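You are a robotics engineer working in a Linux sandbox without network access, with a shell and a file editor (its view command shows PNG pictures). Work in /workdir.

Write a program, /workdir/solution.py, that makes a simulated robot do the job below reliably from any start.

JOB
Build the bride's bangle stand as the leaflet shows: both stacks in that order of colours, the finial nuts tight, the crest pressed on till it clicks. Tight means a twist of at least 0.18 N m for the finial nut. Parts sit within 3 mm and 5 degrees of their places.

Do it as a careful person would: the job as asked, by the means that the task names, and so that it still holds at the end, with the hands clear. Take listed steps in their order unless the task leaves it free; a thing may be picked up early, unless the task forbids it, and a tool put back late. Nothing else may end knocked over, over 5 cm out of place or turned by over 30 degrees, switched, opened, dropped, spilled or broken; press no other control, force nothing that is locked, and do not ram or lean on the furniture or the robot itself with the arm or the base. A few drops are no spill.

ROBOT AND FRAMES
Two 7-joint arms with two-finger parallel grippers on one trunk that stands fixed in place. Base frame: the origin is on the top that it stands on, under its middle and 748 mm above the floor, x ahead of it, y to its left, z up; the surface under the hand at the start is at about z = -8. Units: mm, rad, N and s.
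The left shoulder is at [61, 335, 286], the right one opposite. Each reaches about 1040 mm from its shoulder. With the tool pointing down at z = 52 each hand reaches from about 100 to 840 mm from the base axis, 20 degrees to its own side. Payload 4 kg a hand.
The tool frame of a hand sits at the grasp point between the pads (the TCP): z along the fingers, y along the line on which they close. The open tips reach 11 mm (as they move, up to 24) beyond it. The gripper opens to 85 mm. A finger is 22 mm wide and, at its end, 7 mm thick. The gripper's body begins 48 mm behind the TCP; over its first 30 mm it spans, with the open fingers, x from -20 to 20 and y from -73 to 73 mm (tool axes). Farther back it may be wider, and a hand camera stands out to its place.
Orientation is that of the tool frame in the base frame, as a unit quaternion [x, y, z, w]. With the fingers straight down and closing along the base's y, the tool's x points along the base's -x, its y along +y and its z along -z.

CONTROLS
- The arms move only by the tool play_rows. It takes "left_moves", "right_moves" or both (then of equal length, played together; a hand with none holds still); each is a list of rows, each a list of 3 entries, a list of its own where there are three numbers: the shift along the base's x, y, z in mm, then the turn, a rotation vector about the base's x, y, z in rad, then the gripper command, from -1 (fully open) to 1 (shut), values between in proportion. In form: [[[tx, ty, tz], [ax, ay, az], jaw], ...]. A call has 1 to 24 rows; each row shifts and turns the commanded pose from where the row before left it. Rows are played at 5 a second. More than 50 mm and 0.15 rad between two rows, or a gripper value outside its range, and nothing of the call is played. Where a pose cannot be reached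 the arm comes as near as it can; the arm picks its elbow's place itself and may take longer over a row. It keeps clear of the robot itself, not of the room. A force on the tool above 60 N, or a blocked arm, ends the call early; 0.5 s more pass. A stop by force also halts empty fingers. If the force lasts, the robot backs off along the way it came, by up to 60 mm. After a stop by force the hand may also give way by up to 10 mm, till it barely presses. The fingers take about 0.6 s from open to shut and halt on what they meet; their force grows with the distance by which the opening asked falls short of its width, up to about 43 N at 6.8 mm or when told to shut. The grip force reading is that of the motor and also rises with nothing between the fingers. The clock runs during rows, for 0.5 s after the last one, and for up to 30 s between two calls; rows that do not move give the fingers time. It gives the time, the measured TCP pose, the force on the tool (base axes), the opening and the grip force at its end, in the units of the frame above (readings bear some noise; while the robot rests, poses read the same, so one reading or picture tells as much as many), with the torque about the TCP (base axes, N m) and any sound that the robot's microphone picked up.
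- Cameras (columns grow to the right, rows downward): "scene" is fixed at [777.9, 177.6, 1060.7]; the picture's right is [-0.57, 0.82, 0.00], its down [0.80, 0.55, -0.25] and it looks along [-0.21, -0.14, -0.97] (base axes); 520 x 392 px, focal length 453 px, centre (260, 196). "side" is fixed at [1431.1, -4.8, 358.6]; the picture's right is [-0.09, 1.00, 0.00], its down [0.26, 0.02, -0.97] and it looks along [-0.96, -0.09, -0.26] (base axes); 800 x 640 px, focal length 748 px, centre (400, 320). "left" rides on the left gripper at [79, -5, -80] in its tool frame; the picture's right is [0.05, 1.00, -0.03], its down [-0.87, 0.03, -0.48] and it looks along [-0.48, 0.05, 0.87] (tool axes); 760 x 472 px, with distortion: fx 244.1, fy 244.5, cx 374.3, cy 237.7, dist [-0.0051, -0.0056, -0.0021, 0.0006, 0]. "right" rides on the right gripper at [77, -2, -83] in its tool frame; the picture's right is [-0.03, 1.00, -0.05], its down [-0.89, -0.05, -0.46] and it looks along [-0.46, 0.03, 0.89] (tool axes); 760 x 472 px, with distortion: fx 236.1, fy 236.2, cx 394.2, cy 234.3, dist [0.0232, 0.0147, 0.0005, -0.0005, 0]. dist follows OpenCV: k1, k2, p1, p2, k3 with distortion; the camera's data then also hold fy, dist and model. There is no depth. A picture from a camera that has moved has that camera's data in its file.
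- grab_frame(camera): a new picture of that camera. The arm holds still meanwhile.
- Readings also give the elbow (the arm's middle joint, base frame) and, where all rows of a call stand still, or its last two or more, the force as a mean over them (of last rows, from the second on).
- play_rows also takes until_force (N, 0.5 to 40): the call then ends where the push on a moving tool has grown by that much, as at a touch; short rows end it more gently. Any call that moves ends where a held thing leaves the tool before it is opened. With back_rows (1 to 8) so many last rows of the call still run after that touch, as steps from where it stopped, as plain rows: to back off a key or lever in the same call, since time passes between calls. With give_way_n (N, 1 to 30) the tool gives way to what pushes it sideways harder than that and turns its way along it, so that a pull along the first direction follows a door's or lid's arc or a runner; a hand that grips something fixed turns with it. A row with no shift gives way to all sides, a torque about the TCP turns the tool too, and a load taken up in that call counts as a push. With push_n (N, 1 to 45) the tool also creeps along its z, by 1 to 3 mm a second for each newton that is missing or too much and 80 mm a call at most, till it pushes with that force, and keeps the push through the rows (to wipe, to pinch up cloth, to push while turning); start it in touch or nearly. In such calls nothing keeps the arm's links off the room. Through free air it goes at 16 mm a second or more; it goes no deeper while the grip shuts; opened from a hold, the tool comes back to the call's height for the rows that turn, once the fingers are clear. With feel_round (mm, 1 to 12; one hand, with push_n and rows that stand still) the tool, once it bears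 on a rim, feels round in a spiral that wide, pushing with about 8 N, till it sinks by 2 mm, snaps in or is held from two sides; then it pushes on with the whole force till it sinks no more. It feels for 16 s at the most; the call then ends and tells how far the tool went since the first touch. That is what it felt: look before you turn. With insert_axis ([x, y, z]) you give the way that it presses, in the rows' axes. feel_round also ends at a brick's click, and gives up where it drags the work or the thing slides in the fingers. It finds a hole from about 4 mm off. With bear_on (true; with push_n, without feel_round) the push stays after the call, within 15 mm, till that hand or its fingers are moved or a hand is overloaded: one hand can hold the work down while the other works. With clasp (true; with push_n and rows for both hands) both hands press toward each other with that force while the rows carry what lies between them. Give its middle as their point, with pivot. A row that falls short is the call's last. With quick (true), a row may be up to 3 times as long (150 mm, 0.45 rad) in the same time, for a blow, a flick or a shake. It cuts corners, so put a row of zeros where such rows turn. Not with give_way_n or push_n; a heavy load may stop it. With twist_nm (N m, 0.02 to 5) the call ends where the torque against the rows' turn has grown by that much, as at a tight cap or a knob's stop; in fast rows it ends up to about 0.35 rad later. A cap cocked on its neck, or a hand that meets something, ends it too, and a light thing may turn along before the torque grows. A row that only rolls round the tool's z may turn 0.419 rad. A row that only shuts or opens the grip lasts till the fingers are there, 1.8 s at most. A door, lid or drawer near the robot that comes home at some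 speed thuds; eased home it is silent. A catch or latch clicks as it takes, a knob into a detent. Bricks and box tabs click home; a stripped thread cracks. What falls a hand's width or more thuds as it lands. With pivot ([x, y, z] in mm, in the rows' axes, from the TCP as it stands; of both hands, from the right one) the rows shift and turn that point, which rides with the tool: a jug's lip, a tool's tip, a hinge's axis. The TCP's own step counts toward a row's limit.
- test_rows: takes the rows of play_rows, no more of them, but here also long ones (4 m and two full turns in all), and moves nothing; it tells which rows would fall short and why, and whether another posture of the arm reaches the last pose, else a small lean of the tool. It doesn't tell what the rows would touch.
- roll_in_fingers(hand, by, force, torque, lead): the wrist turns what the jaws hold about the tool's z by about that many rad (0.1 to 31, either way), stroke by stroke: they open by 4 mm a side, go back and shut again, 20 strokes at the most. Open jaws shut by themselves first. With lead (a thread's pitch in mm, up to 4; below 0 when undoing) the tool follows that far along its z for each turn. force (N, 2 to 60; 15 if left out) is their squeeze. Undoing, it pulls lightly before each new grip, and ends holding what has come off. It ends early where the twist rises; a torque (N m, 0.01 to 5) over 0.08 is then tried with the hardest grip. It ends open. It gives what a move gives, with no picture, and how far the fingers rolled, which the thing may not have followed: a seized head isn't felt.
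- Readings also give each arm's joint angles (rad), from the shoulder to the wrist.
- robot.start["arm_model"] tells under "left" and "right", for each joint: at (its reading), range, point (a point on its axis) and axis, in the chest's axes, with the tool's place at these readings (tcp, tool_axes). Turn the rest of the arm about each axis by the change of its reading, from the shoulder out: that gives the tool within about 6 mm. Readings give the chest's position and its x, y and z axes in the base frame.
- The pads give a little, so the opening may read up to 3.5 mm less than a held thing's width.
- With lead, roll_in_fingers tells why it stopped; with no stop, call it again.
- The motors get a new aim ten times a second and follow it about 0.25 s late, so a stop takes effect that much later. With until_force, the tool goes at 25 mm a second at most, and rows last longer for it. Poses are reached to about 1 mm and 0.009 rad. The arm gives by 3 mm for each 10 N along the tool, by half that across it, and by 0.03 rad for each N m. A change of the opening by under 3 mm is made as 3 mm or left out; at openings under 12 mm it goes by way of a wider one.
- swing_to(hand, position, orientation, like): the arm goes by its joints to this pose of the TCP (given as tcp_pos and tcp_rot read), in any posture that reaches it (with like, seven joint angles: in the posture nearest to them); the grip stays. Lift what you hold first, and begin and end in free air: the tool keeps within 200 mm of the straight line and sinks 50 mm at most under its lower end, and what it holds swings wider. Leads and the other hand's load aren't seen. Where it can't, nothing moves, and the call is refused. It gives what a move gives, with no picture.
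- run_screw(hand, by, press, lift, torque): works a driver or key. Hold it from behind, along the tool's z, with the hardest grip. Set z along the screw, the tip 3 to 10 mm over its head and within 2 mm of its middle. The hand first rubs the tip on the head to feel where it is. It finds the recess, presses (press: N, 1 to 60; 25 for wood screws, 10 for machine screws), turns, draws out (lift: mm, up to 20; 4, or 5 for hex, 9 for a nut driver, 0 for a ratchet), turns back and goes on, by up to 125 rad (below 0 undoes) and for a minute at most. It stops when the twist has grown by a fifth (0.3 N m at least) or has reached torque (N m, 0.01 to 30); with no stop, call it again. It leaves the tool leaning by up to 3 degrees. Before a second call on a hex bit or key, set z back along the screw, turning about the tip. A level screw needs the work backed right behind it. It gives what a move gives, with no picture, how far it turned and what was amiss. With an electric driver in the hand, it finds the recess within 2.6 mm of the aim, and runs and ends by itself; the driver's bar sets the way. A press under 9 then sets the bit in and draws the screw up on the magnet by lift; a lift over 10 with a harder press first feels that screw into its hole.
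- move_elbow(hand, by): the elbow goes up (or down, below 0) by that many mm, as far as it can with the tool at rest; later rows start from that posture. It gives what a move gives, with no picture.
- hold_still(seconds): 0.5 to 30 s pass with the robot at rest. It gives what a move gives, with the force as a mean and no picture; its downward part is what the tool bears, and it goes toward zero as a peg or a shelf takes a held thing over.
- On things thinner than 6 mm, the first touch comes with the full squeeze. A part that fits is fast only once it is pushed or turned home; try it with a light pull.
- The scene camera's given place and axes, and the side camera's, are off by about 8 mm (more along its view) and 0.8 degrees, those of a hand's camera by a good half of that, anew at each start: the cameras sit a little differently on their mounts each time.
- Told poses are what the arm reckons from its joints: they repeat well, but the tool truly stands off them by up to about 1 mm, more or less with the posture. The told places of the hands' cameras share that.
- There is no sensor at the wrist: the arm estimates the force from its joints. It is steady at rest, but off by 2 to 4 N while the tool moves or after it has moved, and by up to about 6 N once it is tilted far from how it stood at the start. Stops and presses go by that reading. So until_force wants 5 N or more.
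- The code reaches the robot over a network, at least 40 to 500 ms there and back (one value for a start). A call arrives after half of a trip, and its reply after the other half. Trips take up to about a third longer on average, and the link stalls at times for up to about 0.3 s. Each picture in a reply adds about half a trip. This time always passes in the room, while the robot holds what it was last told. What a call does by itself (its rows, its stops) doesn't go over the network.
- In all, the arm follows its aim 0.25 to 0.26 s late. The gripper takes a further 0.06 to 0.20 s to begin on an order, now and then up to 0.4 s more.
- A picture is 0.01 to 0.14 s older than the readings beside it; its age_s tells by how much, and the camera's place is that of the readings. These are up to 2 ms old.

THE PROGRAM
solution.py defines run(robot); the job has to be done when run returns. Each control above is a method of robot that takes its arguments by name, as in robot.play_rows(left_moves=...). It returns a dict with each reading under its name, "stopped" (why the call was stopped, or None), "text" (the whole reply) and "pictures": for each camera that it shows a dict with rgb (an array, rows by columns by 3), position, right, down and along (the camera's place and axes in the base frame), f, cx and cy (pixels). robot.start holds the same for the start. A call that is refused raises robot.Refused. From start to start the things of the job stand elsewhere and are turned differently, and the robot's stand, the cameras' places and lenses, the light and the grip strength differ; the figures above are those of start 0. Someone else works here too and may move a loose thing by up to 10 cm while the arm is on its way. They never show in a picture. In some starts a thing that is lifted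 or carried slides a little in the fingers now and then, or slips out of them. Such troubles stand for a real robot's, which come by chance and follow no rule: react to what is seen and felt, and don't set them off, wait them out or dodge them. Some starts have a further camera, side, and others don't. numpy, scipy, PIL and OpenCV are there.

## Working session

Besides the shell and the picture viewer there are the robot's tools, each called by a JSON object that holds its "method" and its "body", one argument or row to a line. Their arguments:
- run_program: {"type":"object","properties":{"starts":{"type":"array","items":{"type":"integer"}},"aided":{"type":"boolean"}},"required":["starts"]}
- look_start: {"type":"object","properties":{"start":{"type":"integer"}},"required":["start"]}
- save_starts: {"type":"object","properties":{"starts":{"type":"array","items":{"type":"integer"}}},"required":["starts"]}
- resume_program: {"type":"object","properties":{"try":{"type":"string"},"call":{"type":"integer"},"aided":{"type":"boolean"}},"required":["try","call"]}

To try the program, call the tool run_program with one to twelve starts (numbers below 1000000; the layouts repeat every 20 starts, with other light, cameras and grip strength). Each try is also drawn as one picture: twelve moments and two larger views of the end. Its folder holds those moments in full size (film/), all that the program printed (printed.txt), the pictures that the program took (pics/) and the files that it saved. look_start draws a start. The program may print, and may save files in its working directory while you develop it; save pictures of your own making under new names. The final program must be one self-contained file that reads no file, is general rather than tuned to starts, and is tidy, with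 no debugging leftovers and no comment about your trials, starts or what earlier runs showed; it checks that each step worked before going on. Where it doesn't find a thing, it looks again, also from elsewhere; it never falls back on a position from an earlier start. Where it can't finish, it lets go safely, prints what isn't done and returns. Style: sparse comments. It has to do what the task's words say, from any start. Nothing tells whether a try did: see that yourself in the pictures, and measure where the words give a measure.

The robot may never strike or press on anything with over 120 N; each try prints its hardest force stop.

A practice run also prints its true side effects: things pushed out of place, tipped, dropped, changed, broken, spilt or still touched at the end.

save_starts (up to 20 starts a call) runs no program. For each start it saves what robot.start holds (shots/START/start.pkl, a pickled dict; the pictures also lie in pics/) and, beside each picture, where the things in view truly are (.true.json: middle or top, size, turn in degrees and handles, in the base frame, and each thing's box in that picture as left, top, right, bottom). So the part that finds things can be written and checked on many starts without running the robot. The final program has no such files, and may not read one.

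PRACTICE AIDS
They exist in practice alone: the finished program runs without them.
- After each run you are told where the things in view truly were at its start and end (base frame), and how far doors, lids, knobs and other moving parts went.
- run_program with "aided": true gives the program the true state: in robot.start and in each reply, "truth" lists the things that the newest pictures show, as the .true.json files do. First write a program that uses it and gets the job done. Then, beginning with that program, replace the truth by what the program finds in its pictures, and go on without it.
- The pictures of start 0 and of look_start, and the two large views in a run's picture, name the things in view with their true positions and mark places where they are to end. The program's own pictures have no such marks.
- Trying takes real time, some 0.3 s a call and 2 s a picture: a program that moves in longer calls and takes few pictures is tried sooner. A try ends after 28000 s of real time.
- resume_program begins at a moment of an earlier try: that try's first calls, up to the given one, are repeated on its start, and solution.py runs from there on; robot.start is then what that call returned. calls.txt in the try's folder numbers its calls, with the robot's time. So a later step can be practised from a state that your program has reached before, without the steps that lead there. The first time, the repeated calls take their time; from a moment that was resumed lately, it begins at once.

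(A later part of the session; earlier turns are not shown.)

```bash
cd /workdir && cat src/f_scene.py
```

```text
# ---------------------------------------------------------------- finding things

class Plan:
    """Several views merged into one from straight above, sharp at one level."""

    def __init__(self, views, level, low, high, step, tall=()):
        self.low, self.step, self.level = np.array(low, float), step, level
        self.eye = np.array([450.0, 0.0, 1e5])
        x, y = np.meshgrid(np.arange(low[0], high[0], 4 * step), np.arange(low[1], high[1], 4 * step))
        coarse = np.stack([x + 1.5 * step, y + 1.5 * step, np.full_like(x, level)], -1)
        total, weight = 0.0, 1e-12
        for view in views:
            clear = view.open.copy()
            for thing in tall:
                for solid in thing.body.solids:
                    view.blot(clear, apply(thing.T, solid.corners()))
            fade = np.minimum(cv2.distanceTransform(np.pad(clear[1:-1, 1:-1], 1), cv2.DIST_L2, 3) / 25, 1) ** 3
            distance = norm(coarse - view.eye)
            worth = ((view.eye[2] - level) / distance) ** 10 * (300 / distance) ** 3
            maps = cv2.resize(np.dstack([view.project(coarse), worth]).astype(np.float32), None, fx=4, fy=4)
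            colours, seen = view.sample(maps[..., :2], np.dstack([np.log(view.rgb + np.float32(10)), fade]))
            share = (colours[..., 3] * seen * maps[..., 2])[..., None]
            total, weight = total + share * (colours[..., :3] - view.cast), weight + share
        self.rgb = np.clip(np.exp(total / weight) - 10, 0, 255).astype(np.float32)
        self.open = cv2.erode((weight[..., 0] > 1e-5).astype(np.uint8), np.ones((5, 5)))
        self.evidence = None

    def project(self, points):
        return (np.asarray(points)[..., :2] - self.low) / self.step

    def sample(self, pixels, image=None):
        return None, np.ones(pixels.shape[:2], bool)

    def place(self, pixels):
        return np.asarray(pixels) * self.step + self.low

    def footprint(self, things, margin):
        mask = np.zeros(self.open.shape, np.uint8)
        for thing in things:
            for solid in thing.body.solids:
                hull = cv2.convexHull(np.round(self.project(apply(thing.T, solid.corners()))).astype(np.int32))
                if thing.kind not in COLOURS:
                    cv2.fillConvexPoly(mask, hull, 1)
                cv2.polylines(mask, [hull], True, 1, max(1, round(2 * margin / self.step)))
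        return mask > 0

    def outside(self, corners):
        return cv2.fillConvexPoly(np.ones_like(self.open), np.round(self.project(corners)).astype(np.int32), 0) > 0

    def sweep(self, body, turns, likely, count, least):
        """The poses, best first, at which the outline of the body shows; likely weighs the places."""
        if self.evidence is None:
            t = structure(self)
            self.evidence = []
            for nx, ny, _ in circle(16)[:8] @ turn(EZ, 11.25):
                across = np.maximum(t @ np.float32([nx * nx, 2 * nx * ny, ny * ny]), 0)
                evidence = edge_evidence(np.sqrt(across), across / (t[..., 0] + t[..., 2] + 1e-6)) * self.open
                self.evidence.append(np.pad(cv2.GaussianBlur(evidence, (0, 0), 0.7), 130))
        rows, columns = self.open.shape
        best, which = np.zeros((rows, columns), np.float32), np.zeros((rows, columns), int)
        middle = (body.bounds.low + body.bounds.high) / 2
        for k, R in enumerate(turns):
            thing = Thing("", body, pose(np.append(self.low, 0) - R @ middle, R))
            points, runs, lengths = outline(thing, self, most=int(np.clip(1.5 * thing.reach, 36, 140)))
            pixels, normals = on_picture(self, thing.T, points, runs)
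            bins = np.round(np.arctan2(normals[:, 1], normals[:, 0]) * 8 / np.pi).astype(int) % 8
            score = np.zeros_like(best)
            for (u, v), b, length in zip(np.round(pixels).astype(int) + 130, bins, lengths):
                cv2.scaleAdd(self.evidence[b][v:v + rows, u:u + columns], float(length), score, score)
            which[score > best] = k
            np.maximum(best, score, best)
        best *= likely
        poses = []
        while len(poses) < count and best.max() > least:
            v, u = np.unravel_index(best.argmax(), best.shape)
            R = turns[which[v, u]]
            poses.append(pose(np.append(self.place((u, v)), self.level) - R @ middle, R))
            cv2.circle(best, (int(u), int(v)), round(15 / self.step), 0, -1)
        return poses


def hues(rgb, cast=0.0):
    """Log ratios of red to green and of green to blue, and log brightness."""
    c = np.log(np.asarray(rgb, np.float32) + 10) - cast
    return np.stack([c[..., 0] - c[..., 1], c[..., 1] - c[..., 2], c[..., 1]], -1)


def from_felt(h):
    return (h - hues(FELT)) * np.float32([1, 1, 0.3])


def is_velvet(h):
    return (h[..., 1] < -0.14) & (h[..., 0] - h[..., 1] > 0.3)


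def surface_hues(thing, views, others=()):
    """Hues of points spread over the thing's visible faces."""
    edges, found = thing.body.edges, [np.zeros((0, 3))]
    edges = edges[::len(edges) // 400 + 1]
    for view in views:
        sight = unit(apply(inv(thing.T), view.eye) - edges[:, :3])
        points = edges[np.sum((edges[:, 6:9] + edges[:, 9:12]) * sight, 1) > 0.3]
        points = apply(thing.T, points[:, :3] - (4.0 if thing.kind == "bar" else 0.6) * (points[:, 6:9] + points[:, 9:12]))
        for other in in_the_way(thing, [view], others):
            points = points[~hidden(points, view.eye, other, 3.0)]
        if len(points):
            colours, seen = view.sample(view.project(points)[None])
            found.append(hues(colours[seen], view.cast))
    return np.concatenate(found)


def bangle_colours(h):
    """For each bangle colour, which hues are of it."""
    warm, yellow = h[..., 0], h[..., 1]
    red = (warm > 0.3) & (warm > yellow + 0.2)
    green = (warm < -0.12) & (yellow > 0.05)
    gold = (yellow > 0.2) & (warm > 0.05) & ~red
    return {"gold": gold, "red": red, "white": ~(red | green | gold) & (h[..., 2] > 4.6), "green": green}


def colour_name(h):
    """The bangle colour that most of the hues speak for, and their share."""
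    shares = np.sum(list(bangle_colours(h).values()), 1) * [1, 1, 0.7, 1] / max(len(h), 1)
    return COLOURS[shares.argmax()], shares.max()


def blob_middles(cells, solid, least, count):
    """The middles of the largest clumps of solid cells."""
    labels, _ = ndimage.label(solid, np.ones((3, 3, 3)))
    sizes = np.bincount(labels.ravel())[1:]
    return [cells[labels == k + 1].mean(0) for k in np.argsort(-sizes)[:count] if sizes[k] > least]


def best_views(point, views, count, tall=()):
    """The nearest views that show the point, from unlike directions."""
    around = point + np.vstack([12 * circle(6), np.zeros(3)])
    worth = {}
    for view in views:
        shown = view.sample(view.project(around)[None])[1][0]
        for thing in tall if shown.any() else ():
            shown &= ~hidden(around, view.eye, thing, 3.0)
        if shown.sum() >= 3:
            worth[view] = shown.mean() ** 2 / norm(view.eye - point) ** 2
    chosen = []
    while worth and len(chosen) < count:
        view = max(worth, key=worth.get)
        if len(chosen) > 1 and norm(view.eye - point) > 1.9 * norm(chosen[0].eye - point):
            break
        chosen.append(view)
        worth = {v: w * min(1, 0.3 + angle(v.eye - point, view.eye - point) / 25) for v, w in worth.items() if v is not view}
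    return chosen


def best_rectangle(worth, near, half):
    """The rectangle of about that size that holds the most worth: middle, turn and half sides, in pixels."""
    def upright(middle, degrees, reach):
        R = turn(EZ, degrees)[:2, :2]
        return R, cv2.warpAffine(worth, np.column_stack([R, middle - R @ [reach, reach]]), (2 * reach + 1,) * 2,
                                 flags=cv2.INTER_LINEAR | cv2.WARP_INVERSE_MAP)

    def rough(degrees):
        reach = int(4.2 * half.max())
        R, image = upright(near, degrees, reach)
        inner, outer = (cv2.boxFilter(image, -1, tuple((k * half).astype(int)), normalize=False) for k in (2, 2.3))
        _, best, _, at = cv2.minMaxLoc(2 * inner - outer)
        return best, near + R @ (np.array(at) - reach), degrees

    def fine(middle, degrees):
        reach = int(1.2 * half.max())
        R, image = upright(middle, degrees, reach)
        at = np.arange(-reach, reach + 1)
        total, ends = 0.0, []
        for h, rows in zip(half, (image, image.T)):
            gain = np.cumsum(rows[abs(at) < 0.9 * half.min()].sum(0))
            ends.append([np.argmax(np.where(abs(sign * at - h) < 0.27 * h, sign * gain, -np.inf)) for sign in (-1, 1)])
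            total += np.diff(gain[ends[-1]])[0]
        return total, middle + R @ (at[ends].mean(1) + 0.5), degrees, np.ptp(at[ends], axis=1) / 2

    _, middle, degrees = max(map(rough, range(0, 180, 4)), key=lambda found: found[0])
    return max((fine(middle, degrees + more) for more in span(6, 0.3)), key=lambda found: found[0])[1:]


def colour_cast(views, felt):
    """A camera's colour cast, from spots of felt."""
    seen = []
    for view in views:
        colours, shown = view.sample(view.project(felt)[None])
        seen.append(colours[shown & (unit(view.eye - felt)[:, 2] > 0.65)])
    return np.float32(np.log((np.median(np.concatenate(seen), 0) + 10) / (FELT + 10)))


def grid(*axes):
    return np.array(list(itertools.product(*axes)), float)


def span(half, step):
    return np.arange(-(half // step), half // step + 1) * step


def search(thing, views, turns, shifts, others=(), pivot=None, doubt=0.0):
    """Puts the thing where it matches best, of all turns about its middle (or the pivot) and all shifts.

    Doubt is what a millimetre of displacement counts against a match.
    """
    others = in_the_way(thing, views, others)
    start, pivot, best = thing.T, thing.middle if pivot is None else pivot, (-np.inf, None)
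    for R in turns:
        thing.T = swung(start, R, pivot)
        scores = match(thing, views, shifts, others, most=60) - doubt * (norm(shifts) + 20 * norm(rotvec(R)))
        if scores.max() > best[0]:
            best = scores.max(), shifted(thing.T, shifts[scores.argmax()])
    thing.quality, thing.T = best


def yaws(step, end=360, first=np.eye(3)):
    return [turn(EZ, a) @ first for a in np.arange(0, end, step)]


AREA = np.array([-40.0, -740.0]), np.array([980.0, 740.0])
FELT = np.array([76.0, 76.0, 83.0])
ICON_HUES = {"gold": (0.2, 0.3), "red": (0.43, -0.06), "white": (0.04, 0.09), "green": (-0.18, 0.13)}
UPRIGHT = [np.eye(3)]
LYING = turn(EX, 90)
HALF_TURN, OTHER_END = pose(R=turn(EZ, 180)), pose(R=turn(EY, 180))
LOOSE = COLOURS + ("roll", "bar", "nut", "crest")
WANTED = {"roll": 2, "ring": 12, "bar": 1, "crest": 1, "holder": 1, "nut": 2}
FREEDOM = {"bar": FREE, "crest": FREE, "holder": SHIFT, "base": LEVEL}
LEAST_QUALITY = {"ring": 0.36, "roll": 0.4, "bar": 0.3, "crest": 0.3, "holder": 0.35, "nut": 0.33, "base": 0.3}
GOOD_QUALITY = {"ring": 0.6, "roll": 0.55, "bar": 0.5, "crest": 1.0, "holder": 0.5, "nut": 1.0}
RESTING = {"ring": [(19, UPRIGHT)],
           "bar": [(25, yaws(3, 180)), (14, yaws(3, 180)), (30, yaws(3, 180, LYING))],
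           "crest": [(13, yaws(12, first=turn(EX, 97))), (6, yaws(12, first=turn(EX, 97)))],
           "holder": [(16, UPRIGHT)],
           "nut": [(19, yaws(20, first=LYING)), (19, yaws(20, first=turn(EX, 128))), (19, UPRIGHT)]}


def family(kind):
    return "ring" if kind in COLOURS else kind


class Scene:
    """What is known of the table and the things on it."""

    def __init__(self, shoulders):
        self.fixtures = make_fixtures(shoulders)
        self.forget()

    def forget(self):
        self.table = Thing("table", Body(Box((-2000, -2000, -200), (2000, 2000, 0))), pose((0, 0, -5)))
        self.things = [self.table] + self.fixtures
        self.base = self.leaflet = self.top = self.wood = self.bar_rests = None
        self.fitted, self.missing = [], []
        self.resize(1.02)

    @property
    def level(self):
        return self.table.p[2]

    def resize(self, size):
        self.size, self.kit = size, make_kit(size)
        for thing in self.things:
            thing.body = self.kit.get(thing.kind, thing.body)

    def of(self, *kinds):
        return [thing for thing in self.things if thing.kind in kinds or family(thing.kind) in kinds]

    def loose(self, *kinds):
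        return [thing for thing in self.of(*kinds) if thing not in self.fitted]

    def mislay(self, thing):
        self.things.remove(thing)
        self.fitted = [part for part in self.fitted if part is not thing]
        self.missing.append(thing)

    def screens(self):
        return self.of("leaflet", "robot", "roll")

    def views_of(self, thing, views, count=4):
        return best_views(thing.middle, views, count, [t for t in self.screens() if t is not thing])

    def ground(self, point):
        """Height of the table, tray or base plate under the point."""
        for thing, height in [(self.base, PLATE_TOP * self.size)] + [(tray, TRAY_HEIGHT) for tray in self.of("tray")]:
            if thing and thing.distance(np.array([[point[0], point[1], self.level + 0.6 * height]]))[0] < 0:
                return self.level + height
        return self.level

    def patrol(self):
        """Spots all over the work area, in the order of a walk."""
        spots = [apply(tray.T, 0.8 * corner) for tray in self.of("tray") for corner in tray.body.solids[0].rims[0]]
        spots += [self.base.p + way * unit(self.leaflet.axis * [1, 1, 0]) for way in (-110, 130)]
        walk = [self.base.p]
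        while spots:
            walk.append(spots.pop(norm(np.array(spots) - walk[-1]).argmin()))
        return walk[1:]

    def free_spots(self, thing, radius):
        """Flat and empty places on the trays or between them, the roomiest and nearest first."""
        spots = np.concatenate([apply(tray.T, grid(span(190, 15), span(190, 15), [0])) for tray in self.of("tray")])
        hull = cv2.convexHull(np.float32([apply(t.T, t.body.bounds.corners())[:, :2] for t in self.of("tray")]).reshape(-1, 2))
        spots = spots[polygon_distance(hull[:, 0], spots) < -radius - 12]
        edge = np.min([polygon_distance(apply(t.T, t.body.solids[0].rims[0])[:, :2], spots) for t in self.of("tray")], 0)
        spots[:, 2] = self.level + TRAY_HEIGHT * (edge < 0)
        others = [t for t in self.things if t is not thing and t.kind not in GROUND]
        room = np.minimum(clearance(spots[:, None] + np.outer([5, 30], EZ), 0.0, others, 90.0), 2 * abs(edge) - radius)
        room = np.minimum(room, norm((spots - self.bar_rests)[:, :2]) - 85) - radius
        worth = np.minimum(room, 55) - 0.06 * norm(spots - self.base.p) - 0.04 * norm(spots - [480, 0, 0])
        chosen = []
        for k in np.argsort(-worth):
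            if room[k] > 12 and len(chosen) < 4 and all(norm(spots[k] - spot) > 90 for spot in chosen):
                chosen.append(spots[k])
        return chosen

    def find_leaflet(self, views, points):
< truncated lines 315-406 >
...return found

    def measure_base(self, views):
        """Takes the kit's size and the table's height from the base."""
        for _ in range(3):
            self.resize(self.size * fit(self.base, views, SIZED[[0, 1, 2, 5, 6]], self.things))
        self.table.T = pose(self.base.p * EZ)
        for thing in self.of("tray", "easel"):
            thing.T[2, 3] = self.level

    def woodiness(self, h):
        """Where the hues lie from felt (0) to table top (1), and whether they are like either."""
        h = from_felt(h)
        share = h @ self.wood / (self.wood @ self.wood)
        return share, norm(h - share[..., None] * self.wood) < 0.16 + 0.3 * np.maximum(-h[..., 2], 0)

    def clutter(self, points, views):
        """Which points on the ground show something else than felt or table top in all views."""
        plain, shown = False, False
        for view in views:
            colours, seen = view.sample(view.project(points))
            plain, shown = plain | (seen & self.woodiness(hues(colours, view.cast))[1]), shown | seen
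        return shown & ~plain

    def find_trays(self, plan):
        """Finds both trays as felt amid wood, and outlines the table top."""
        h = cv2.GaussianBlur(hues(plan.rgb), (0, 0), 0.7)
        beside = from_felt(h[plan.footprint([self.base], 70) & ~plan.footprint([self.base], 20) & (plan.open > 0)])
        self.wood = np.median(beside[norm(beside) > 0.2], 0)
        share, plain = self.woodiness(h)
        plain &= plan.open > 0
        felt = np.float32(np.clip((0.4 - share) / 0.25, -1, 1) * plain)
        labels, _ = ndimage.label(ndimage.binary_opening(plain & (share > 0.7), iterations=5))
        top = np.isin(labels, labels[plan.footprint([self.base], 250) & (labels > 0)])
        for _ in range(2):
            middle, degrees, half = best_rectangle(felt, plan.project(self.base.p), TRAY_HALF * self.size / plan.step)
            T = pose(np.append(plan.place(middle), self.level), turn(EZ, degrees))
            tray = Thing("tray", Body(Prism(rectangle(*half * plan.step + 4.5), 0, TRAY_HEIGHT)), T)
            inside = plan.footprint([tray], 1)
            log("tray", T[:2, 3], degrees, half * plan.step / self.size, felt[inside].mean()) #DEV
            if felt[inside].mean() > 0.3:
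                self.things.append(tray)
            felt[inside] = -1
        top |= plan.footprint(self.of("tray", "base"), 40)
        self.top = plan.place(cv2.convexHull(np.argwhere(top)[:, ::-1].astype(np.int32))[:, 0])

    def cells(self, low, high, top, step):
        return np.stack(np.meshgrid(np.arange(low[0], high[0], step), np.arange(low[1], high[1], step),
                                    self.level + np.arange(step, top, step), indexing="ij"), -1)

    def roll_guesses(self, views, low, high):
        cells = self.cells(low, high, 125, 9.0)
        votes, count = 0.0, 0.0
        for view in views:
            velvet = is_velvet(hues(cv2.blur(view.rgb, (3, 3)), view.cast)).astype(np.float32)
            velvet, seen = view.sample(view.project(cells.reshape(len(cells), -1, 3)), velvet)
            weight = seen / norm(cells.reshape(len(cells), -1, 3) - view.eye) ** 4
            votes, count = votes + np.stack([velvet * weight, velvet * seen]), count + weight
        solid = ((votes[0] > 0.62 * count) & (votes[1] > 1.5)).reshape(cells.shape[:3])
        for roll in self.of("roll"):
            solid[solid] = roll.distance(cells[solid]) > 10
        return [pose(middle) for middle in blob_middles(cells, solid, 30, 4)]

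    def stray_bangles(self, colour, views, low, high):
        """Rough poses, however tilted, at which the views show a bangle's colour that nothing known accounts for."""
        def support(points):
            flat, total = points.reshape(len(points), -1, 3), 0.0
            for view, mask in zip(views, masks):
                votes, seen = view.sample(view.project(flat), mask)
                total = total + votes * (seen * np.minimum(260 / norm(flat - view.eye), 1) ** 4)[..., None]
            return (total[..., 0] / (total[..., 1] + 0.6)).reshape(points.shape[:-1])

        masks, poses = [], []
        for view in views:
            h, clear = hues(cv2.blur(view.rgb, (2, 2)), view.cast), view.open.copy()
            for thing in self.of("leaflet", "robot", "base", *WANTED):
                for solid in thing.body.solids:
                    view.blot(clear, apply(thing.T, solid.corners()))
            own = view.open.copy()
            for thing in self.of("leaflet", "robot", colour, *(("nut", "crest") if colour == "gold" else ())):
                for solid in thing.body.solids:
                    view.blot(own, apply(thing.T, solid.corners()))
            odd = (norm(from_felt(h) - self.wood) > 0.13) & (norm(from_felt(h)) > 0.12) & ~is_velvet(h)
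            shown = bangle_colours(h)[colour] & odd & (cv2.erode(own, np.ones((5, 5))) > 0)
            masks.append(np.float32(np.dstack([shown, shown | (clear > 0)])))
        cells = self.cells(low, high, 135, 6.0)
        density = ndimage.gaussian_filter(np.maximum(support(cells) - 0.5, 0), 2.5)
        band = np.concatenate([circle(18) * (RING_RADIUS - 2) + z * EZ for z in (-4, 4)]) * self.size
        turns = UPRIGHT + [R for tilt in range(15, 91, 15) for R in yaws(12, first=turn(EX, tilt))]
        for middle in blob_middles(cells, density > max(0.5 * density.max(), 0.004), 5, 3):
            offsets = grid(*[span(57, 3)] * 3).reshape(39, 39, 39, 3)
            volume, shifts = support(middle + offsets), grid(*[span(8, 1)] * 3).astype(int)
            scores = [volume[tuple((shifts[:, None] + np.round(band @ R.T / 3).astype(int) + 19).T)].mean(0) for R in turns]
            k, j = np.unravel_index(np.argmax(scores), np.shape(scores))
            log("   stray", colour, middle + 3 * shifts[j], turns[k][:, 2], np.max(scores), density.max()) #DEV
            if np.max(scores) > 0.3:
                poses.append(pose(middle + 3 * shifts[j], turns[k]))
        return poses

    def foot(self, thing):
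        """Height of the thing's lowest point over the table."""
        return apply(thing.T, thing.body.skin)[:, 2].min() - self.level

    def examine(self, kind, T, views):
        """Fits a thing of the kind near a guessed pose; None if the pictures do not bear it out."""
        def tipped(*spans):
            return [rotmat(thing.T[:3, :3] @ w) for w in grid(*spans)]

        def search_near(turns, others=()):
            step = max(0.8, norm(views[0].eye - thing.p) / 300)
            heights = np.arange(max(-1.0 - self.foot(thing), -9), max(-self.foot(thing), 0) + 9, 2 * step)
            search(thing, views, turns, grid(span(3.5, step), span(3.5, step), heights), others)

        thing = Thing(kind, self.kit["red" if kind == "ring" else kind], T)
        views = self.views_of(thing, views)
        if len(views) < 2:
            return None
        if kind == "roll":
            turns = UPRIGHT + [R for tilt in (45, 67, 90) for R in yaws(15, 180 if tilt == 90 else 360, turn(EX, tilt))]
            search(thing, views[:3], turns, grid(span(9, 3), span(9, 3), span(16, 4)))
            search_near(tipped(span(0.15, 0.075), span(0.15, 0.075), [0]))
        elif kind in ("nut", "crest") and abs(thing.axis[2]) < 0.8:
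            search_near(yaws(20 if kind == "nut" else 180))
            search_near(tipped(span(0.25, 0.25), [0], span(0.25, 0.25) if kind == "crest" else [0]))
        elif kind == "bar":
            search_near([turn(np.cross(EZ, thing.T[:3, 0]), a) for a in span(8, 4)], self.things)
        else:
            tips = span(0.12, 0.12) if abs(thing.axis[2]) < 0.99 else [0]
            search_near(tipped(tips, tips, [0]), self.things)
        if kind == "ring":
            fit(thing, views, ROUND, self.things, (3, 2.5, 2))
            thing.kind = colour_name(surface_hues(thing, views, self.things))[0]
            thing.body = self.kit[thing.kind]
        self.refit(thing, views, (3, 2.5, 2, 1.5))
        return thing if self.plausible(thing, views) else None

    def refit(self, thing, views, reaches):
        """Fits the thing freely, and takes it to stand level if that suits the views as well."""
        fit(thing, views, FREEDOM.get(thing.kind, ROUND), self.things, reaches)
        if thing.kind == "bar" and self.shows_other_face(thing, views):
            thing.T = thing.T @ OTHER_END
            fit(thing, views, FREE, self.things, reaches)
        if abs(thing.axis[2]) > 0.95:
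            free = thing.quality, thing.T
            thing.T = swung(thing.T, turn_onto(thing.axis, thing.axis * EZ), thing.middle)
            fit(thing, views, LEVEL if thing.kind in ("bar", "crest") else SHIFT, self.things, (2, 1.5))
            if thing.quality < free[0] - 0.025:
                thing.quality, thing.T = free

    def shows_other_face(self, bar, views):
        """Whether the bar's gilt flowers are on the other face than its pose says."""
        flowers = np.concatenate([circle(8) * r + x * EX for x in (-POST_OFFSET / 2, POST_OFFSET / 2) for r in (3, 5, 6.5)])
        plain, doubt = grid([-39, -11, 11, 39], span(7, 1.75), [0]), 0.0
        for view in views:
            facing = unit(view.eye - bar.p) @ bar.axis
            face = bar.T @ pose(np.sign(facing) * self.size * BAR_HALF[2] * EZ)
            (gilt, seen), (wood, shown) = (view.sample(view.project(apply(face, self.size * spots))[None]) for spots in (flowers, plain))
            if abs(facing) > 0.15 and min(seen.mean(), shown.mean()) > 0.4:
                doubt += facing * (0.16 - (hues(gilt[seen]).mean(0) - hues(wood[shown]).mean(0))[1:].sum())
        return doubt > 0

    def overlaps(self, thing):
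        solid = [other for other in self.things if other is not thing and other.kind not in GROUND]
        ring = thing.kind in COLOURS
        inner = thing.middle + (apply(thing.T, thing.body.skin) - thing.middle) * (1.0 if ring else 0.6)
        twins = [t for t in self.of(family(thing.kind)) if t is not thing and abs(t.middle[2] - thing.middle[2]) < 9]
        return (np.mean(clearance(inner[:, None], 0.0, solid, 5.0) < 0) > 0.2
                or any(norm(t.middle - thing.middle) < (45 if ring else 15) for t in twins))

    def looks_right(self, thing, views, strictness=1.0):
        kind = family(thing.kind)
        h = surface_hues(thing, views, self.things)
        log("  seen", thing.kind, thing.middle, thing.axis, "q", thing.quality, "foot", apply(thing.T, thing.body.skin)[:, 2].min() - self.level, np.median(h, 0) if len(h) else 0, colour_name(h)[1], len(views)) #DEV
        if thing.quality < strictness * LEAST_QUALITY[kind] or len(h) < 10:
            return False
        warm, yellow, _ = np.median(h, 0)
        if kind == "ring":
            name, share = colour_name(h)
            return name == thing.kind and share > 0.25
        if kind == "roll":
            return is_velvet(h).mean() > 0.5
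        if kind in ("nut", "crest"):
            return yellow > 0.17 and yellow > warm - 0.08
        return warm > 0.15 and yellow < warm + 0.15 and norm(from_felt(np.median(h, 0)) - self.wood) > 0.12

    def plausible(self, thing, views):
        foot = self.foot(thing)
        borne = foot < 30 or clearance(apply(thing.T, thing.body.skin)[None], 0.0, self.fitted)[0] < 4
        return self.looks_right(thing, views) and foot > -4.5 and borne and not self.overlaps(thing)

    def guesses(self, kind, views, plans, low, high, step):
        if kind == "roll":
            return list(self.roll_guesses(views, low, high))
        poses = []
        for height, turns in RESTING[kind]:
            if height not in plans:
                plans.clear()
                plans[height] = Plan(views, self.level + height, low, high, step, self.screens())
            plan = plans[height]
            likely = ~plan.footprint([t for t in self.things if t.kind not in GROUND], 3) * (1 - 0.4 * plan.outside(self.top))
            if kind in ("nut", "crest"):
                h = hues(plan.rgb)
                brass = (h[..., 1] > 0.2) & (h[..., 1] > h[..., 0]) & (norm(from_felt(h) - self.wood) > 0.12)
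                likely *= 0.7 + 0.8 * cv2.GaussianBlur(np.float32(brass), (0, 0), 6 / step)
            if kind == "crest":
                redness = h[..., 0] - h[..., 1]
                jewel = cv2.GaussianBlur(redness, (0, 0), 2.5 / step) - ndimage.grey_opening(redness, round(15 / step))
                likely *= 1 + 1.5 * ndimage.maximum_filter(np.clip(jewel / 0.15 - 1, 0, 1), round(20 / step))
            count = max(WANTED[kind] - len(self.of(kind)), 1) + 2
            poses += plan.sweep(self.kit["red" if kind == "ring" else kind], turns, likely, count, 0.2)
        return poses

    def scan(self, views, kinds, low=AREA[0], high=AREA[1], step=1.5, hints=()):
        """Looks for things of the kinds that are not yet accounted for."""
        def adopt(kind, poses):
            found = [thing for thing in (self.examine(kind, T, views) for T in poses) if thing]
            for thing in sorted(found, key=lambda thing: -thing.quality):
                wanted = len(self.of(kind)) < WANTED[kind] or kind == "ring" and thing.quality > GOOD_QUALITY[kind]
                if wanted and not self.overlaps(thing):
                    self.things.append(thing)

        plans = {}
        for kind in (kind for kind in WANTED if kind in kinds):
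            adopt(kind, [hint.T for hint in hints if family(hint.kind) == kind] + self.guesses(kind, views, plans, low, high, step))
        for colour in COLOURS if "ring" in kinds else ():
            if len(self.of(colour)) < 2 * PAIRS.count(colour):
                adopt("ring", self.stray_bangles(colour, views, np.maximum(low, self.top.min(0)), np.minimum(high, self.top.max(0))))

    def update(self, views, centre):
        """Refits the loose things round the centre, and looks for those that are not where they were."""
        doubtful = []
        for thing in self.loose(*WANTED):
            seen = self.views_of(thing, views) if norm(thing.middle - centre) < 65 + thing.reach else []
            if len(seen) > 1:
                self.refit(thing, seen, (4, 3, 2, 1.5))
                if not self.looks_right(thing, seen) or thing.quality < GOOD_QUALITY[family(thing.kind)]:
                    self.things.remove(thing)
                    doubtful.append(thing)
        self.missing += self.recover(doubtful, views, centre, 180)

    def recover(self, lost, views, centre, reach):
        """Looks for lost things round the centre, and returns those that it does not find."""
        known = len(self.things)
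        self.scan(views, [family(thing.kind) for thing in lost], centre[:2] - reach, centre[:2] + reach, 1.2, lost)
        lost = list(lost)
        for found in self.things[known:]:
            alike = [thing for thing in lost if thing.kind == found.kind]
            if alike:
                lost.remove(min(alike, key=lambda thing: norm(thing.middle - found.middle)))
        return lost
```

```bash
cd /workdir && cat src/h_cell.py src/i_grasp.py
```

```text
# ---------------------------------------------------------------- both arms and what they see

OVERHEAD = 330.0
SURVEY = [(450, 130, 0, 0), (620, 170, 25, -20), (530, 380, 70, 22), (420, 320, 105, -22), (360, 450, 150, -12),
          (360, 170, 190, -12), (450, 230, 235, 0), (580, 40, 225, 22)]


class Cell:
    """The robot and its picture of the table."""

    def __init__(self, robot):
        self.robot, self.state = robot, dict(robot.start)
        self.arms = [Arm(self, name) for name in HANDS]
        self.scene = Scene([arm.chain.shoulder for arm in self.arms])
        self.active = None
        self.sounds = ""
        self.overviews = 0

    def call(self, control, **arguments):
        try:
            reply = getattr(self.robot, control)(**arguments)
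        except self.robot.Refused as refusal:
            log("   REFUSED", control, arguments, refusal) #DEV
            raise Refusal(f"{control} was refused: {refusal}") from None
        self.state.update(reply)
        self.sounds += " ".join(line for line in reply["text"].splitlines() if line.startswith("heard"))
        if reply["stopped"]: log("   STOP", control, reply["stopped"][:130]) #DEV
        if "heard" in reply["text"]: log("   HEARD", reply.get("heard")) #DEV
        for arm in self.arms:
            if arm.load and arm.width < arm.opening + 2.5:
                lost, arm.load = arm.load, None
                lost.T = arm.T @ arm.hold
                self.scene.mislay(lost)
                raise Slipped(f"the {NAMES[lost.kind]} slipped out of the fingers")
        return reply

    def heard(self, *sounds):
        return any(sound in self.sounds for sound in sounds)

    def obstacles(self):
        things = [thing for thing in self.scene.things if all(thing is not arm.load for arm in self.arms)]
        return things if self.scene.base else things + [Thing("table", self.scene.table.body, pose(275 * EZ))]

    def park(self, arm):
        spots = [(x, arm.side * y, 390) for x, y in ((380, 540), (300, 620))]
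        poses = np.array([pose(spot, R) for spot in spots for R in yaws(20, first=DOWN)])
        cost, q = arm.best_postures(poses[:, None], self.obstacles())
        arm.travel(poses[cost.argmin()], q[cost.argmin()])

    def use(self, arm):
        """Gives the table to this arm."""
        if self.active is arm.other:
            self.park(arm.other)
        self.active = arm

    def look_at(self, target, distance, eyes=(), arm=None, turns=None, **options):
        """One more view of the target, by the given arm or by the one that suits, if possible with these turns of its tool."""
        arms = [arm] if arm else sorted(self.arms, key=lambda arm: arm is not self.active)
        choices = []
        for rank, viewer in enumerate(arms):
            if not choices or choices[0][0] > 3.5:
                choices += [(cost + 1.5 * rank, T, q, viewer)
                            for cost, T, q in viewer.vantages(target, distance, eyes, turns=turns, **options)]
        for _, T, q, viewer in sorted(choices, key=lambda choice: choice[0])[:20:4]:
            with contextlib.suppress(NoWay):
                self.use(viewer)
                viewer.travel(T, q)
                return viewer.look()
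            log("   no way to a vantage") #DEV
        if turns:
            return self.look_at(target, distance, eyes, arm, **options)
        raise NoWay("there is no place to look from")

    def look_aside(self, arm, tool, target):
        """A view that pairs well with the one from the tool pose."""
        eye = apply(tool, arm.eye)
        return self.look_at(target, norm(eye - target), [eye], arm, [tool[:3, :3]], spread=(0, 52))

    def observe(self, target, distance, count, **options):
        views = []
        for _ in range(count):
            views.append(self.look_at(target, distance, [view.eye for view in views], **options))
        return views

    def overview(self, arm):
        """Views of the arm's half of the table from high up, from other places each time."""
        self.use(arm)
        views, again = [], self.overviews // 2
        self.overviews += 1
        aside = turn(EZ, 137 * again) @ EX * 40 * (again > 0)
        for x, y, yaw, tilt in SURVEY:
            with contextlib.suppress(NoWay):
                arm.travel(pose(aside + (x, arm.side * y, OVERHEAD), turn(EZ, arm.side * yaw) @ turn(EY, tilt) @ DOWN))
                views.append(arm.look())
        return views

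    def survey(self):
        """Finds the cameras' places and everything on the table. Returns the views."""
        scene, views, points = self.scene, {}, []
        for arm in self.arms:
            arm.line(pose((*arm.T[:2, 3], OVERHEAD), arm.T[:3, :3]))
        self.active = self.arms[1]
        for arm in self.arms:
            views[arm] = self.overview(arm)
            arm.mount, seen = calibrate(views[arm], arm.mount)
            log("mount", arm.name, *calibrate.info[:3]) #DEV
            points.append(seen)
        high = sum(views.values(), [])
        scene.find_leaflet(high, np.vstack(points))
        felt = scene.felt_spots(high)
        for arm in self.arms:
            arm.cast = colour_cast(views[arm], felt)
            for view in views[arm]:
                view.cast = arm.cast
        scene.scan(high, ["roll"])
        scene.base = scene.locate_base(high)
        scene.things.append(scene.base)
        scene.measure_base(scene.views_of(scene.base, high, 8))
        scene.find_trays(Plan(high, scene.level + TRAY_HEIGHT, *AREA, 2.0, scene.screens()))
        for arm in self.arms[::-1]:
            spots = [apply(tray.T, 0.5 * corner) for tray in scene.of("tray") if (tray.p - scene.base.p)[1] * arm.side > 0
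                     for corner in tray.body.solids[0].rims[0]]
            for spot in spots + [scene.base.p + 20 * EZ]:
                view = self.look_at(spot, 235, spread=(0, 20))
                views[self.active].append(view)
            self.use(self.arms[0])
        for arm in self.arms:
            arm.mount = calibrate(views[arm], arm.mount)[0]
            log("mount", arm.name, *calibrate.info[:3]) #DEV
        views = sum(views.values(), [])
        scene.measure_base(scene.views_of(scene.base, views, 8))
        scene.scan(views, WANTED)
        scene.bar_rests = (scene.of("bar") + [scene.base])[0].p.copy()
        return views

    def read_leaflet(self, views):
        """The bangles' colours from the bottom up."""
        icons = []
        for place in self.scene.icon_places():
            fresh = []
            while not (hue := self.scene.read_icon(place, views + fresh)):
                if len(fresh) == 3:
                    raise Trouble("the leaflet cannot be read")
                fresh.append(self.look_at(place, 220, [view.eye for view in fresh], toward=self.scene.leaflet.axis))
            icons.append(hue)
            views = views + fresh
        unlike = norm(np.array(icons)[:, None] - [ICON_HUES[colour] for colour in PAIRS]) ** 2
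        return [PAIRS[k] for k in linear_sum_assignment(unlike)[1]]

    def track_base(self, views, arm):
        """Brings the base's place up to date, looking from farther off if it has been moved."""
        scene = self.scene
        if not scene.follow_base(views):
            middle = scene.base.p
            views = self.observe(middle + 20 * EZ, 300, 3, arm=arm, turns=[arm.T[:3, :3]], spread=(0, 45))
            if not scene.follow_base(views, scene.locate_base(views, middle[:2] - 260, middle[:2] + 260)):
                raise Trouble("the stand's base is not in sight")

    def seek_missing(self):
        """Looks round the places where things went missing."""
        scene = self.scene
        while scene.missing:
            lost = scene.missing.pop()
            if len(scene.of(family(lost.kind))) < WANTED[family(lost.kind)]:
                middle = np.append(lost.middle[:2], scene.level + 10)
                left = scene.recover([lost], self.observe(middle, 240, 4), middle, 260)
                log("   sought", lost.kind, middle, "not found" if left else "found") #DEV

    def seek(self, kind):
        """Searches the whole table for a loose thing of the kind."""
        scene, views = self.scene, []
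        for step in (lambda: [self.look_at(spot, 230, spread=(0, 20)) for spot in scene.patrol()],
                     lambda: [view for arm in self.arms for view in self.overview(arm)]):
            if not scene.loose(kind):
                log("   wide search", kind) #DEV
                views += step()
                doubtful = scene.loose(family(kind))
                scene.things = [thing for thing in scene.things if thing not in doubtful]
                scene.scan(views, [family(kind)], hints=doubtful)
        if not scene.loose(kind):
            raise Trouble(f"no loose {NAMES[kind]} is in sight")


# ---------------------------------------------------------------- choosing grasps

FINGER_HALF = 11.0


def pinch(point, closing, up, tilt, depth, width):
    """Tool pose whose pads close on the point, leaning by tilt from up, their lowest corner that deep below it."""
    t = np.radians(tilt)
    aside = np.sign(tilt) * FINGER_HALF * (max(0.0, 1 - abs(tilt) / 45) - np.cos(t))
    tip = pose((aside, 0, FINGER_HALF * abs(np.sin(t)) - depth), turn(EY, tilt) @ DOWN)
    return frame(point, up, np.cross(closing, up)) @ tip @ pose(-tip_reach(max(width - 2, 0)) * EZ)


def rest_frames(thing):
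    """The frames of the thing that look alike and are worth trying as its own."""
    if thing.kind in ("crest", "bar"):
        return [thing.T if thing.T[2, 1] > 0 else thing.T @ HALF_TURN]
    z = thing.axis * (-1 if thing.kind != "nut" and thing.axis[2] < 0 else 1)
    T = frame(thing.p, z, np.cross(EZ, z) if abs(z[2]) < 0.95 else EX)
    return [T, T @ OTHER_END] if thing.kind != "nut" and z[2] < 0.5 else [T]


def grasps(thing, T, s):
    """The widths to grip, each with the ways to do it as (cost, tool pose), for the thing in frame T at size s."""
    x, y, z = T[:3, :3].T
    upright = z[2] > 0.8
    around = circle(36) @ turn(EZ, 5) @ T[:3, :3].T

    def ways(width, points, closings, up, tilts, depths):
        return s * width, [(cost + far + abs(tilt) / 40, pinch(apply(T, s * np.array(point)), closing, up, tilt, s * depth, s * width))
                           for (point, far), closing, tilt, (depth, cost) in itertools.product(points, closings, tilts, depths)]

    if thing.kind in COLOURS:
        low, middle = RING_HEIGHT[thing.kind] / 2, [((0, 0, 0), 0)]
        if upright:
            return [ways(2 * RING_RADIUS, middle, around, z, (0, -14, 14, -28, 28, -45, 45), [(low - 1.8, 0), (low - 6.5, 2)])]
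        return [ways(2 * RING_RADIUS, middle, (x, -x), y, span(105, 15), [(10, 0)])]
    if thing.kind == "roll":
        end = [((0, 0, ROLL_LENGTH / 2 - 21), 0)]
        if upright:
            return [ways(2 * ROLL_RADIUS, end, around[::3], z, span(45, 15), [(14, 0)])]
        return [ways(2 * ROLL_RADIUS, end + [((0, 0, 13), 0.5), ((0, 0, 0), 1)], (x, -x), y, span(90, 10), [(16, 0), (11, 1.5), (4, 5)])]
    if thing.kind == "bar":
        points = [((along, 0, 0), abs(along) / 8) for along in (0, -10, 10, -30, 30)]
        if abs(y[2]) > 0.7:
            return [ways(2 * BAR_HALF[2], points, (z, -z), y, span(30, 15), [(0, 0)])]
        return [ways(2 * BAR_HALF[1], points, (y, -y), z * np.sign(z[2]), span(30, 10) if upright else span(50, 25), [(BAR_HALF[2] - 1, 0)])]
    if thing.kind == "nut":
        belly = [((0, 0, NUT_BELLY), 0)]
        if upright:
            return [ways(2 * NUT_RADIUS, belly, around, z, (0,), [(9, 0), (4, 2)]),
                    ways(2 * NUT_RADIUS, belly, around[::2], z, (-50, -25, 25, 50), [(10, 3)])]
        return [ways(2 * NUT_RADIUS, belly, (x, -x), y, span(70, 10), [(10.8, 0), (8, 1), (5, 2.5), (3, 5)]),
                ways(NUT_HEIGHT - 1, [((0, 0, NUT_HEIGHT / 2), 5)], (z, -z), y, span(30, 15), [(8, 0), (4, 2)])]
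    widest = [((0, 0, LEAF_WIDEST), 0)]
    if upright:
        return [ways(2 * LEAF_HALF[1], widest, (y, -y), z, (0,), [(LEAF_WIDEST - COLLAR_HEIGHT - 2, 0)])]
    level = unit(np.cross(EZ, z))
    return [ways(2 * LEAF_HALF[0], widest, (x, -x), y, span(70, 10), [(d, 0.5 * (8 - d)) for d in np.arange(8, 1, -0.75)]),
            ways(2 * COLLAR_RADIUS, [((0, 0, -2.5), 2)], (level, -level), np.cross(z, level), (0,), [(6, 0), (3, 2)])]


@dataclass
class Seat:
    """Where a part is to go: a pose on an anchor, entered from that height.

    The part may be turned about the vertical by multiples of pitch (0: freely), and may slide the last stretch by itself.
    Where it topples, it is left leaning so that it falls flat.
    """
    anchor: Thing
    local: np.ndarray
    entry: float
    pitch: float = 0.0
    slide: float = 0.0
    wound_up: bool = False
    topples: bool = False

    @property
    def T(self):
        return self.anchor.T @ self.local

    def poses(self):
        return np.array([swung(self.T, R, self.T[:3, 3]) for R in yaws(self.pitch or 15)])

    def nearest(self, now):
        """The seated pose of a part that is turned most like it is now."""
        if self.pitch:
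            return min(self.poses(), key=lambda T: gap(T, now)[1])
        return pose(self.T[:3, 3], turn_onto(now[:3, :3] @ self.T[2, :3], EZ) @ now[:3, :3])

    def tool(self, hold, like):
        return self.nearest(like @ hold) @ inv(hold)


@dataclass
class Move:
    """A way to take a part to its seat."""
    cost: float
    arm: Arm
    thing: Thing
    seat: Seat
    width: float
    opening: float
    hold: np.ndarray
    take: np.ndarray
    take_posture: np.ndarray
    leave: np.ndarray
    leave_posture: np.ndarray


def lean_cost(tools):
    lean = angle(tools[:, :3, 2], -EZ)
    return np.where(lean > 72, np.inf, (lean / 50) ** 2)


def lowest_release(tools, spheres, things, seat):
    """How far above each tool pose the hand has to stop, and the room it has from there up."""
    rises = np.append(np.arange(0, seat.slide + 1, 3), np.arange(seat.slide + 12, seat.entry + 12, 12))
    room = np.minimum.accumulate(room_above(tools, spheres, things, rises)[:, ::-1], 1)[:, ::-1]
    first = np.argmax(room > np.minimum(room[:, rises <= seat.slide].max(1) - 0.3, 3)[:, None], 1) if seat.slide else np.zeros(len(room), int)
    return rises[first], room[np.arange(len(room)), first]


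def landings(arm, seat, hold, width, things):
    """Costs, tool poses and postures with which a part so held can be seated."""
    tools = seat.poses() @ inv(hold)
    cost = lean_cost(tools)
    if np.isinf(cost).all():
        return cost, tools, np.zeros((len(tools), 7))
    spheres = np.vstack([hand_spheres(width + 10), hand_spheres(width)])
    early, room = lowest_release(tools, spheres, things, seat)
    aside = room_above(tools, spheres, [t for t in things if norm((t.middle - seat.T[:3, 3])[:2]) > 60 and t.kind not in GROUND],
                       (early.min(), early.min() + 25, early.min() + 50)).min(1)
    cost += np.where((early > seat.slide) | (room < 0.2), np.inf, (early / 45) ** 3) + (12 - aside) / 6
    strain, q = arm.best_postures(np.stack([shifted(tools, (seat.entry + 15) * EZ), tools], 1), things, 0.02)
    return cost + strain + seat.wound_up * abs(q[:, 6] - 1.2), tools, q


def plan_move(cell, thing, seat, views=(), shunned=()):
    """The best way to take the thing to the seat, or None. Shunned are tool poses that failed."""
    scene, best = cell.scene, None
    others = [other for other in scene.things if other is not thing]
    near = [other for other in others if other.distance(thing.middle[None], 0)[0] < 400]
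    ground, solid = ([other for other in near if (other.kind in GROUND) == which] for which in (True, False))
    for T, width, ways in ((T, *grasp) for T in rest_frames(thing) for grasp in grasps(thing, T, scene.size)):
        cost, tools = map(np.array, zip(*ways))
        cost += lean_cost(tools)
        cost[room_above(tools, hand_spheres(max(width - 2, 0)), ground, [0])[:, 0] < 0.1] = np.inf
        for failed in shunned:
            cost += 3.0 * ((norm(tools[:, :3, 3] - failed[:3, 3]) < 20) & (abs(tools[:, :3, 1] @ failed[:3, 1]) > 0.9)
                           & (angle(tools[:, :3, 2], failed[:3, 2]) < 16))
        cost, tools = cost[np.isfinite(cost)], tools[np.isfinite(cost)]
        if not len(tools):
            continue
        crowding, slacks = [], np.array([15, 9, 5.0])
        for slack in slacks:
            spheres = hand_spheres(width + slack)
            room = room_above(tools, spheres, solid, (0, 8, 20, 40)).min(1)
            room = np.minimum(room, room_above(tools, spheres, ground, [0])[:, 0] * 30)
            room = np.minimum(room, room_above(tools, spheres, [thing], [0])[:, 0] * 8)
            crowding.append(np.where(room > 0.6, 5 / np.maximum(room + 0.6, 1), np.inf) + 12 / slack
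                            + unseen_clutter(scene, tools, width + slack, views))
        cost, slack = cost + np.min(crowding, 0), slacks[np.argmin(crowding, 0)]
        paths = np.stack([shifted(tools, 60 * EZ), tools], 1)
        for arm in cell.arms:
            in_reach = arm.chain.margin(arm.chain.postures(tools, (0, -40, 40))).max(1) > 0.09
            keep = [k for k in np.argsort(cost) if in_reach[k] and np.isfinite(cost[k])][:150]
            if not keep:
                continue
            strain, postures = np.full(len(tools), np.inf), np.zeros((len(tools), 7))
            strain[keep], postures[keep] = arm.best_postures(paths[keep], others)
            stretch = max(norm(thing.p[:2] - arm.chain.shoulder[:2]) - 620, 0) / 130
            total, known = cost + strain + stretch + 0.6 * (arm is not cell.active), {}
            for k in np.argsort(total):
                if total[k] >= (best.cost - 0.5 if best else np.inf):
                    break
                hold = inv(tools[k]) @ T
                key = k if seat.pitch else tuple(np.round((seat.T @ inv(hold))[2] * [8, 8, 8, 0.3]))
                if key not in known:
                    known[key] = landings(arm, seat, hold, width, others)
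                more, leaves, qs = known[key]
                more = more + 0.2 * norm((qs - postures[k]) * JOINT_EFFORT)
                j = more.argmin()
                if total[k] + more[j] < (best.cost if best else np.inf):
                    best = Move(total[k] + more[j], arm, thing, seat, width, width + slack[k], hold,
                                tools[k], postures[k], leaves[j], qs[j])
    return best


def unseen_clutter(scene, tools, opening, views):
    """A cost for grasps whose finger tips would come down where the views show more than bare ground."""
    if not views or tools[:, 2, 3].min() > scene.level + 60:
        return 0.0
    tips = carried(tools, grid(span(9, 3), np.outer([-1, 1], opening / 2 + np.array([1, 4, 7])).ravel(), [tip_reach(opening)]))
    tips[..., 2] = scene.level + 6
    return 4 * scene.clutter(tips, views).mean(1)
```

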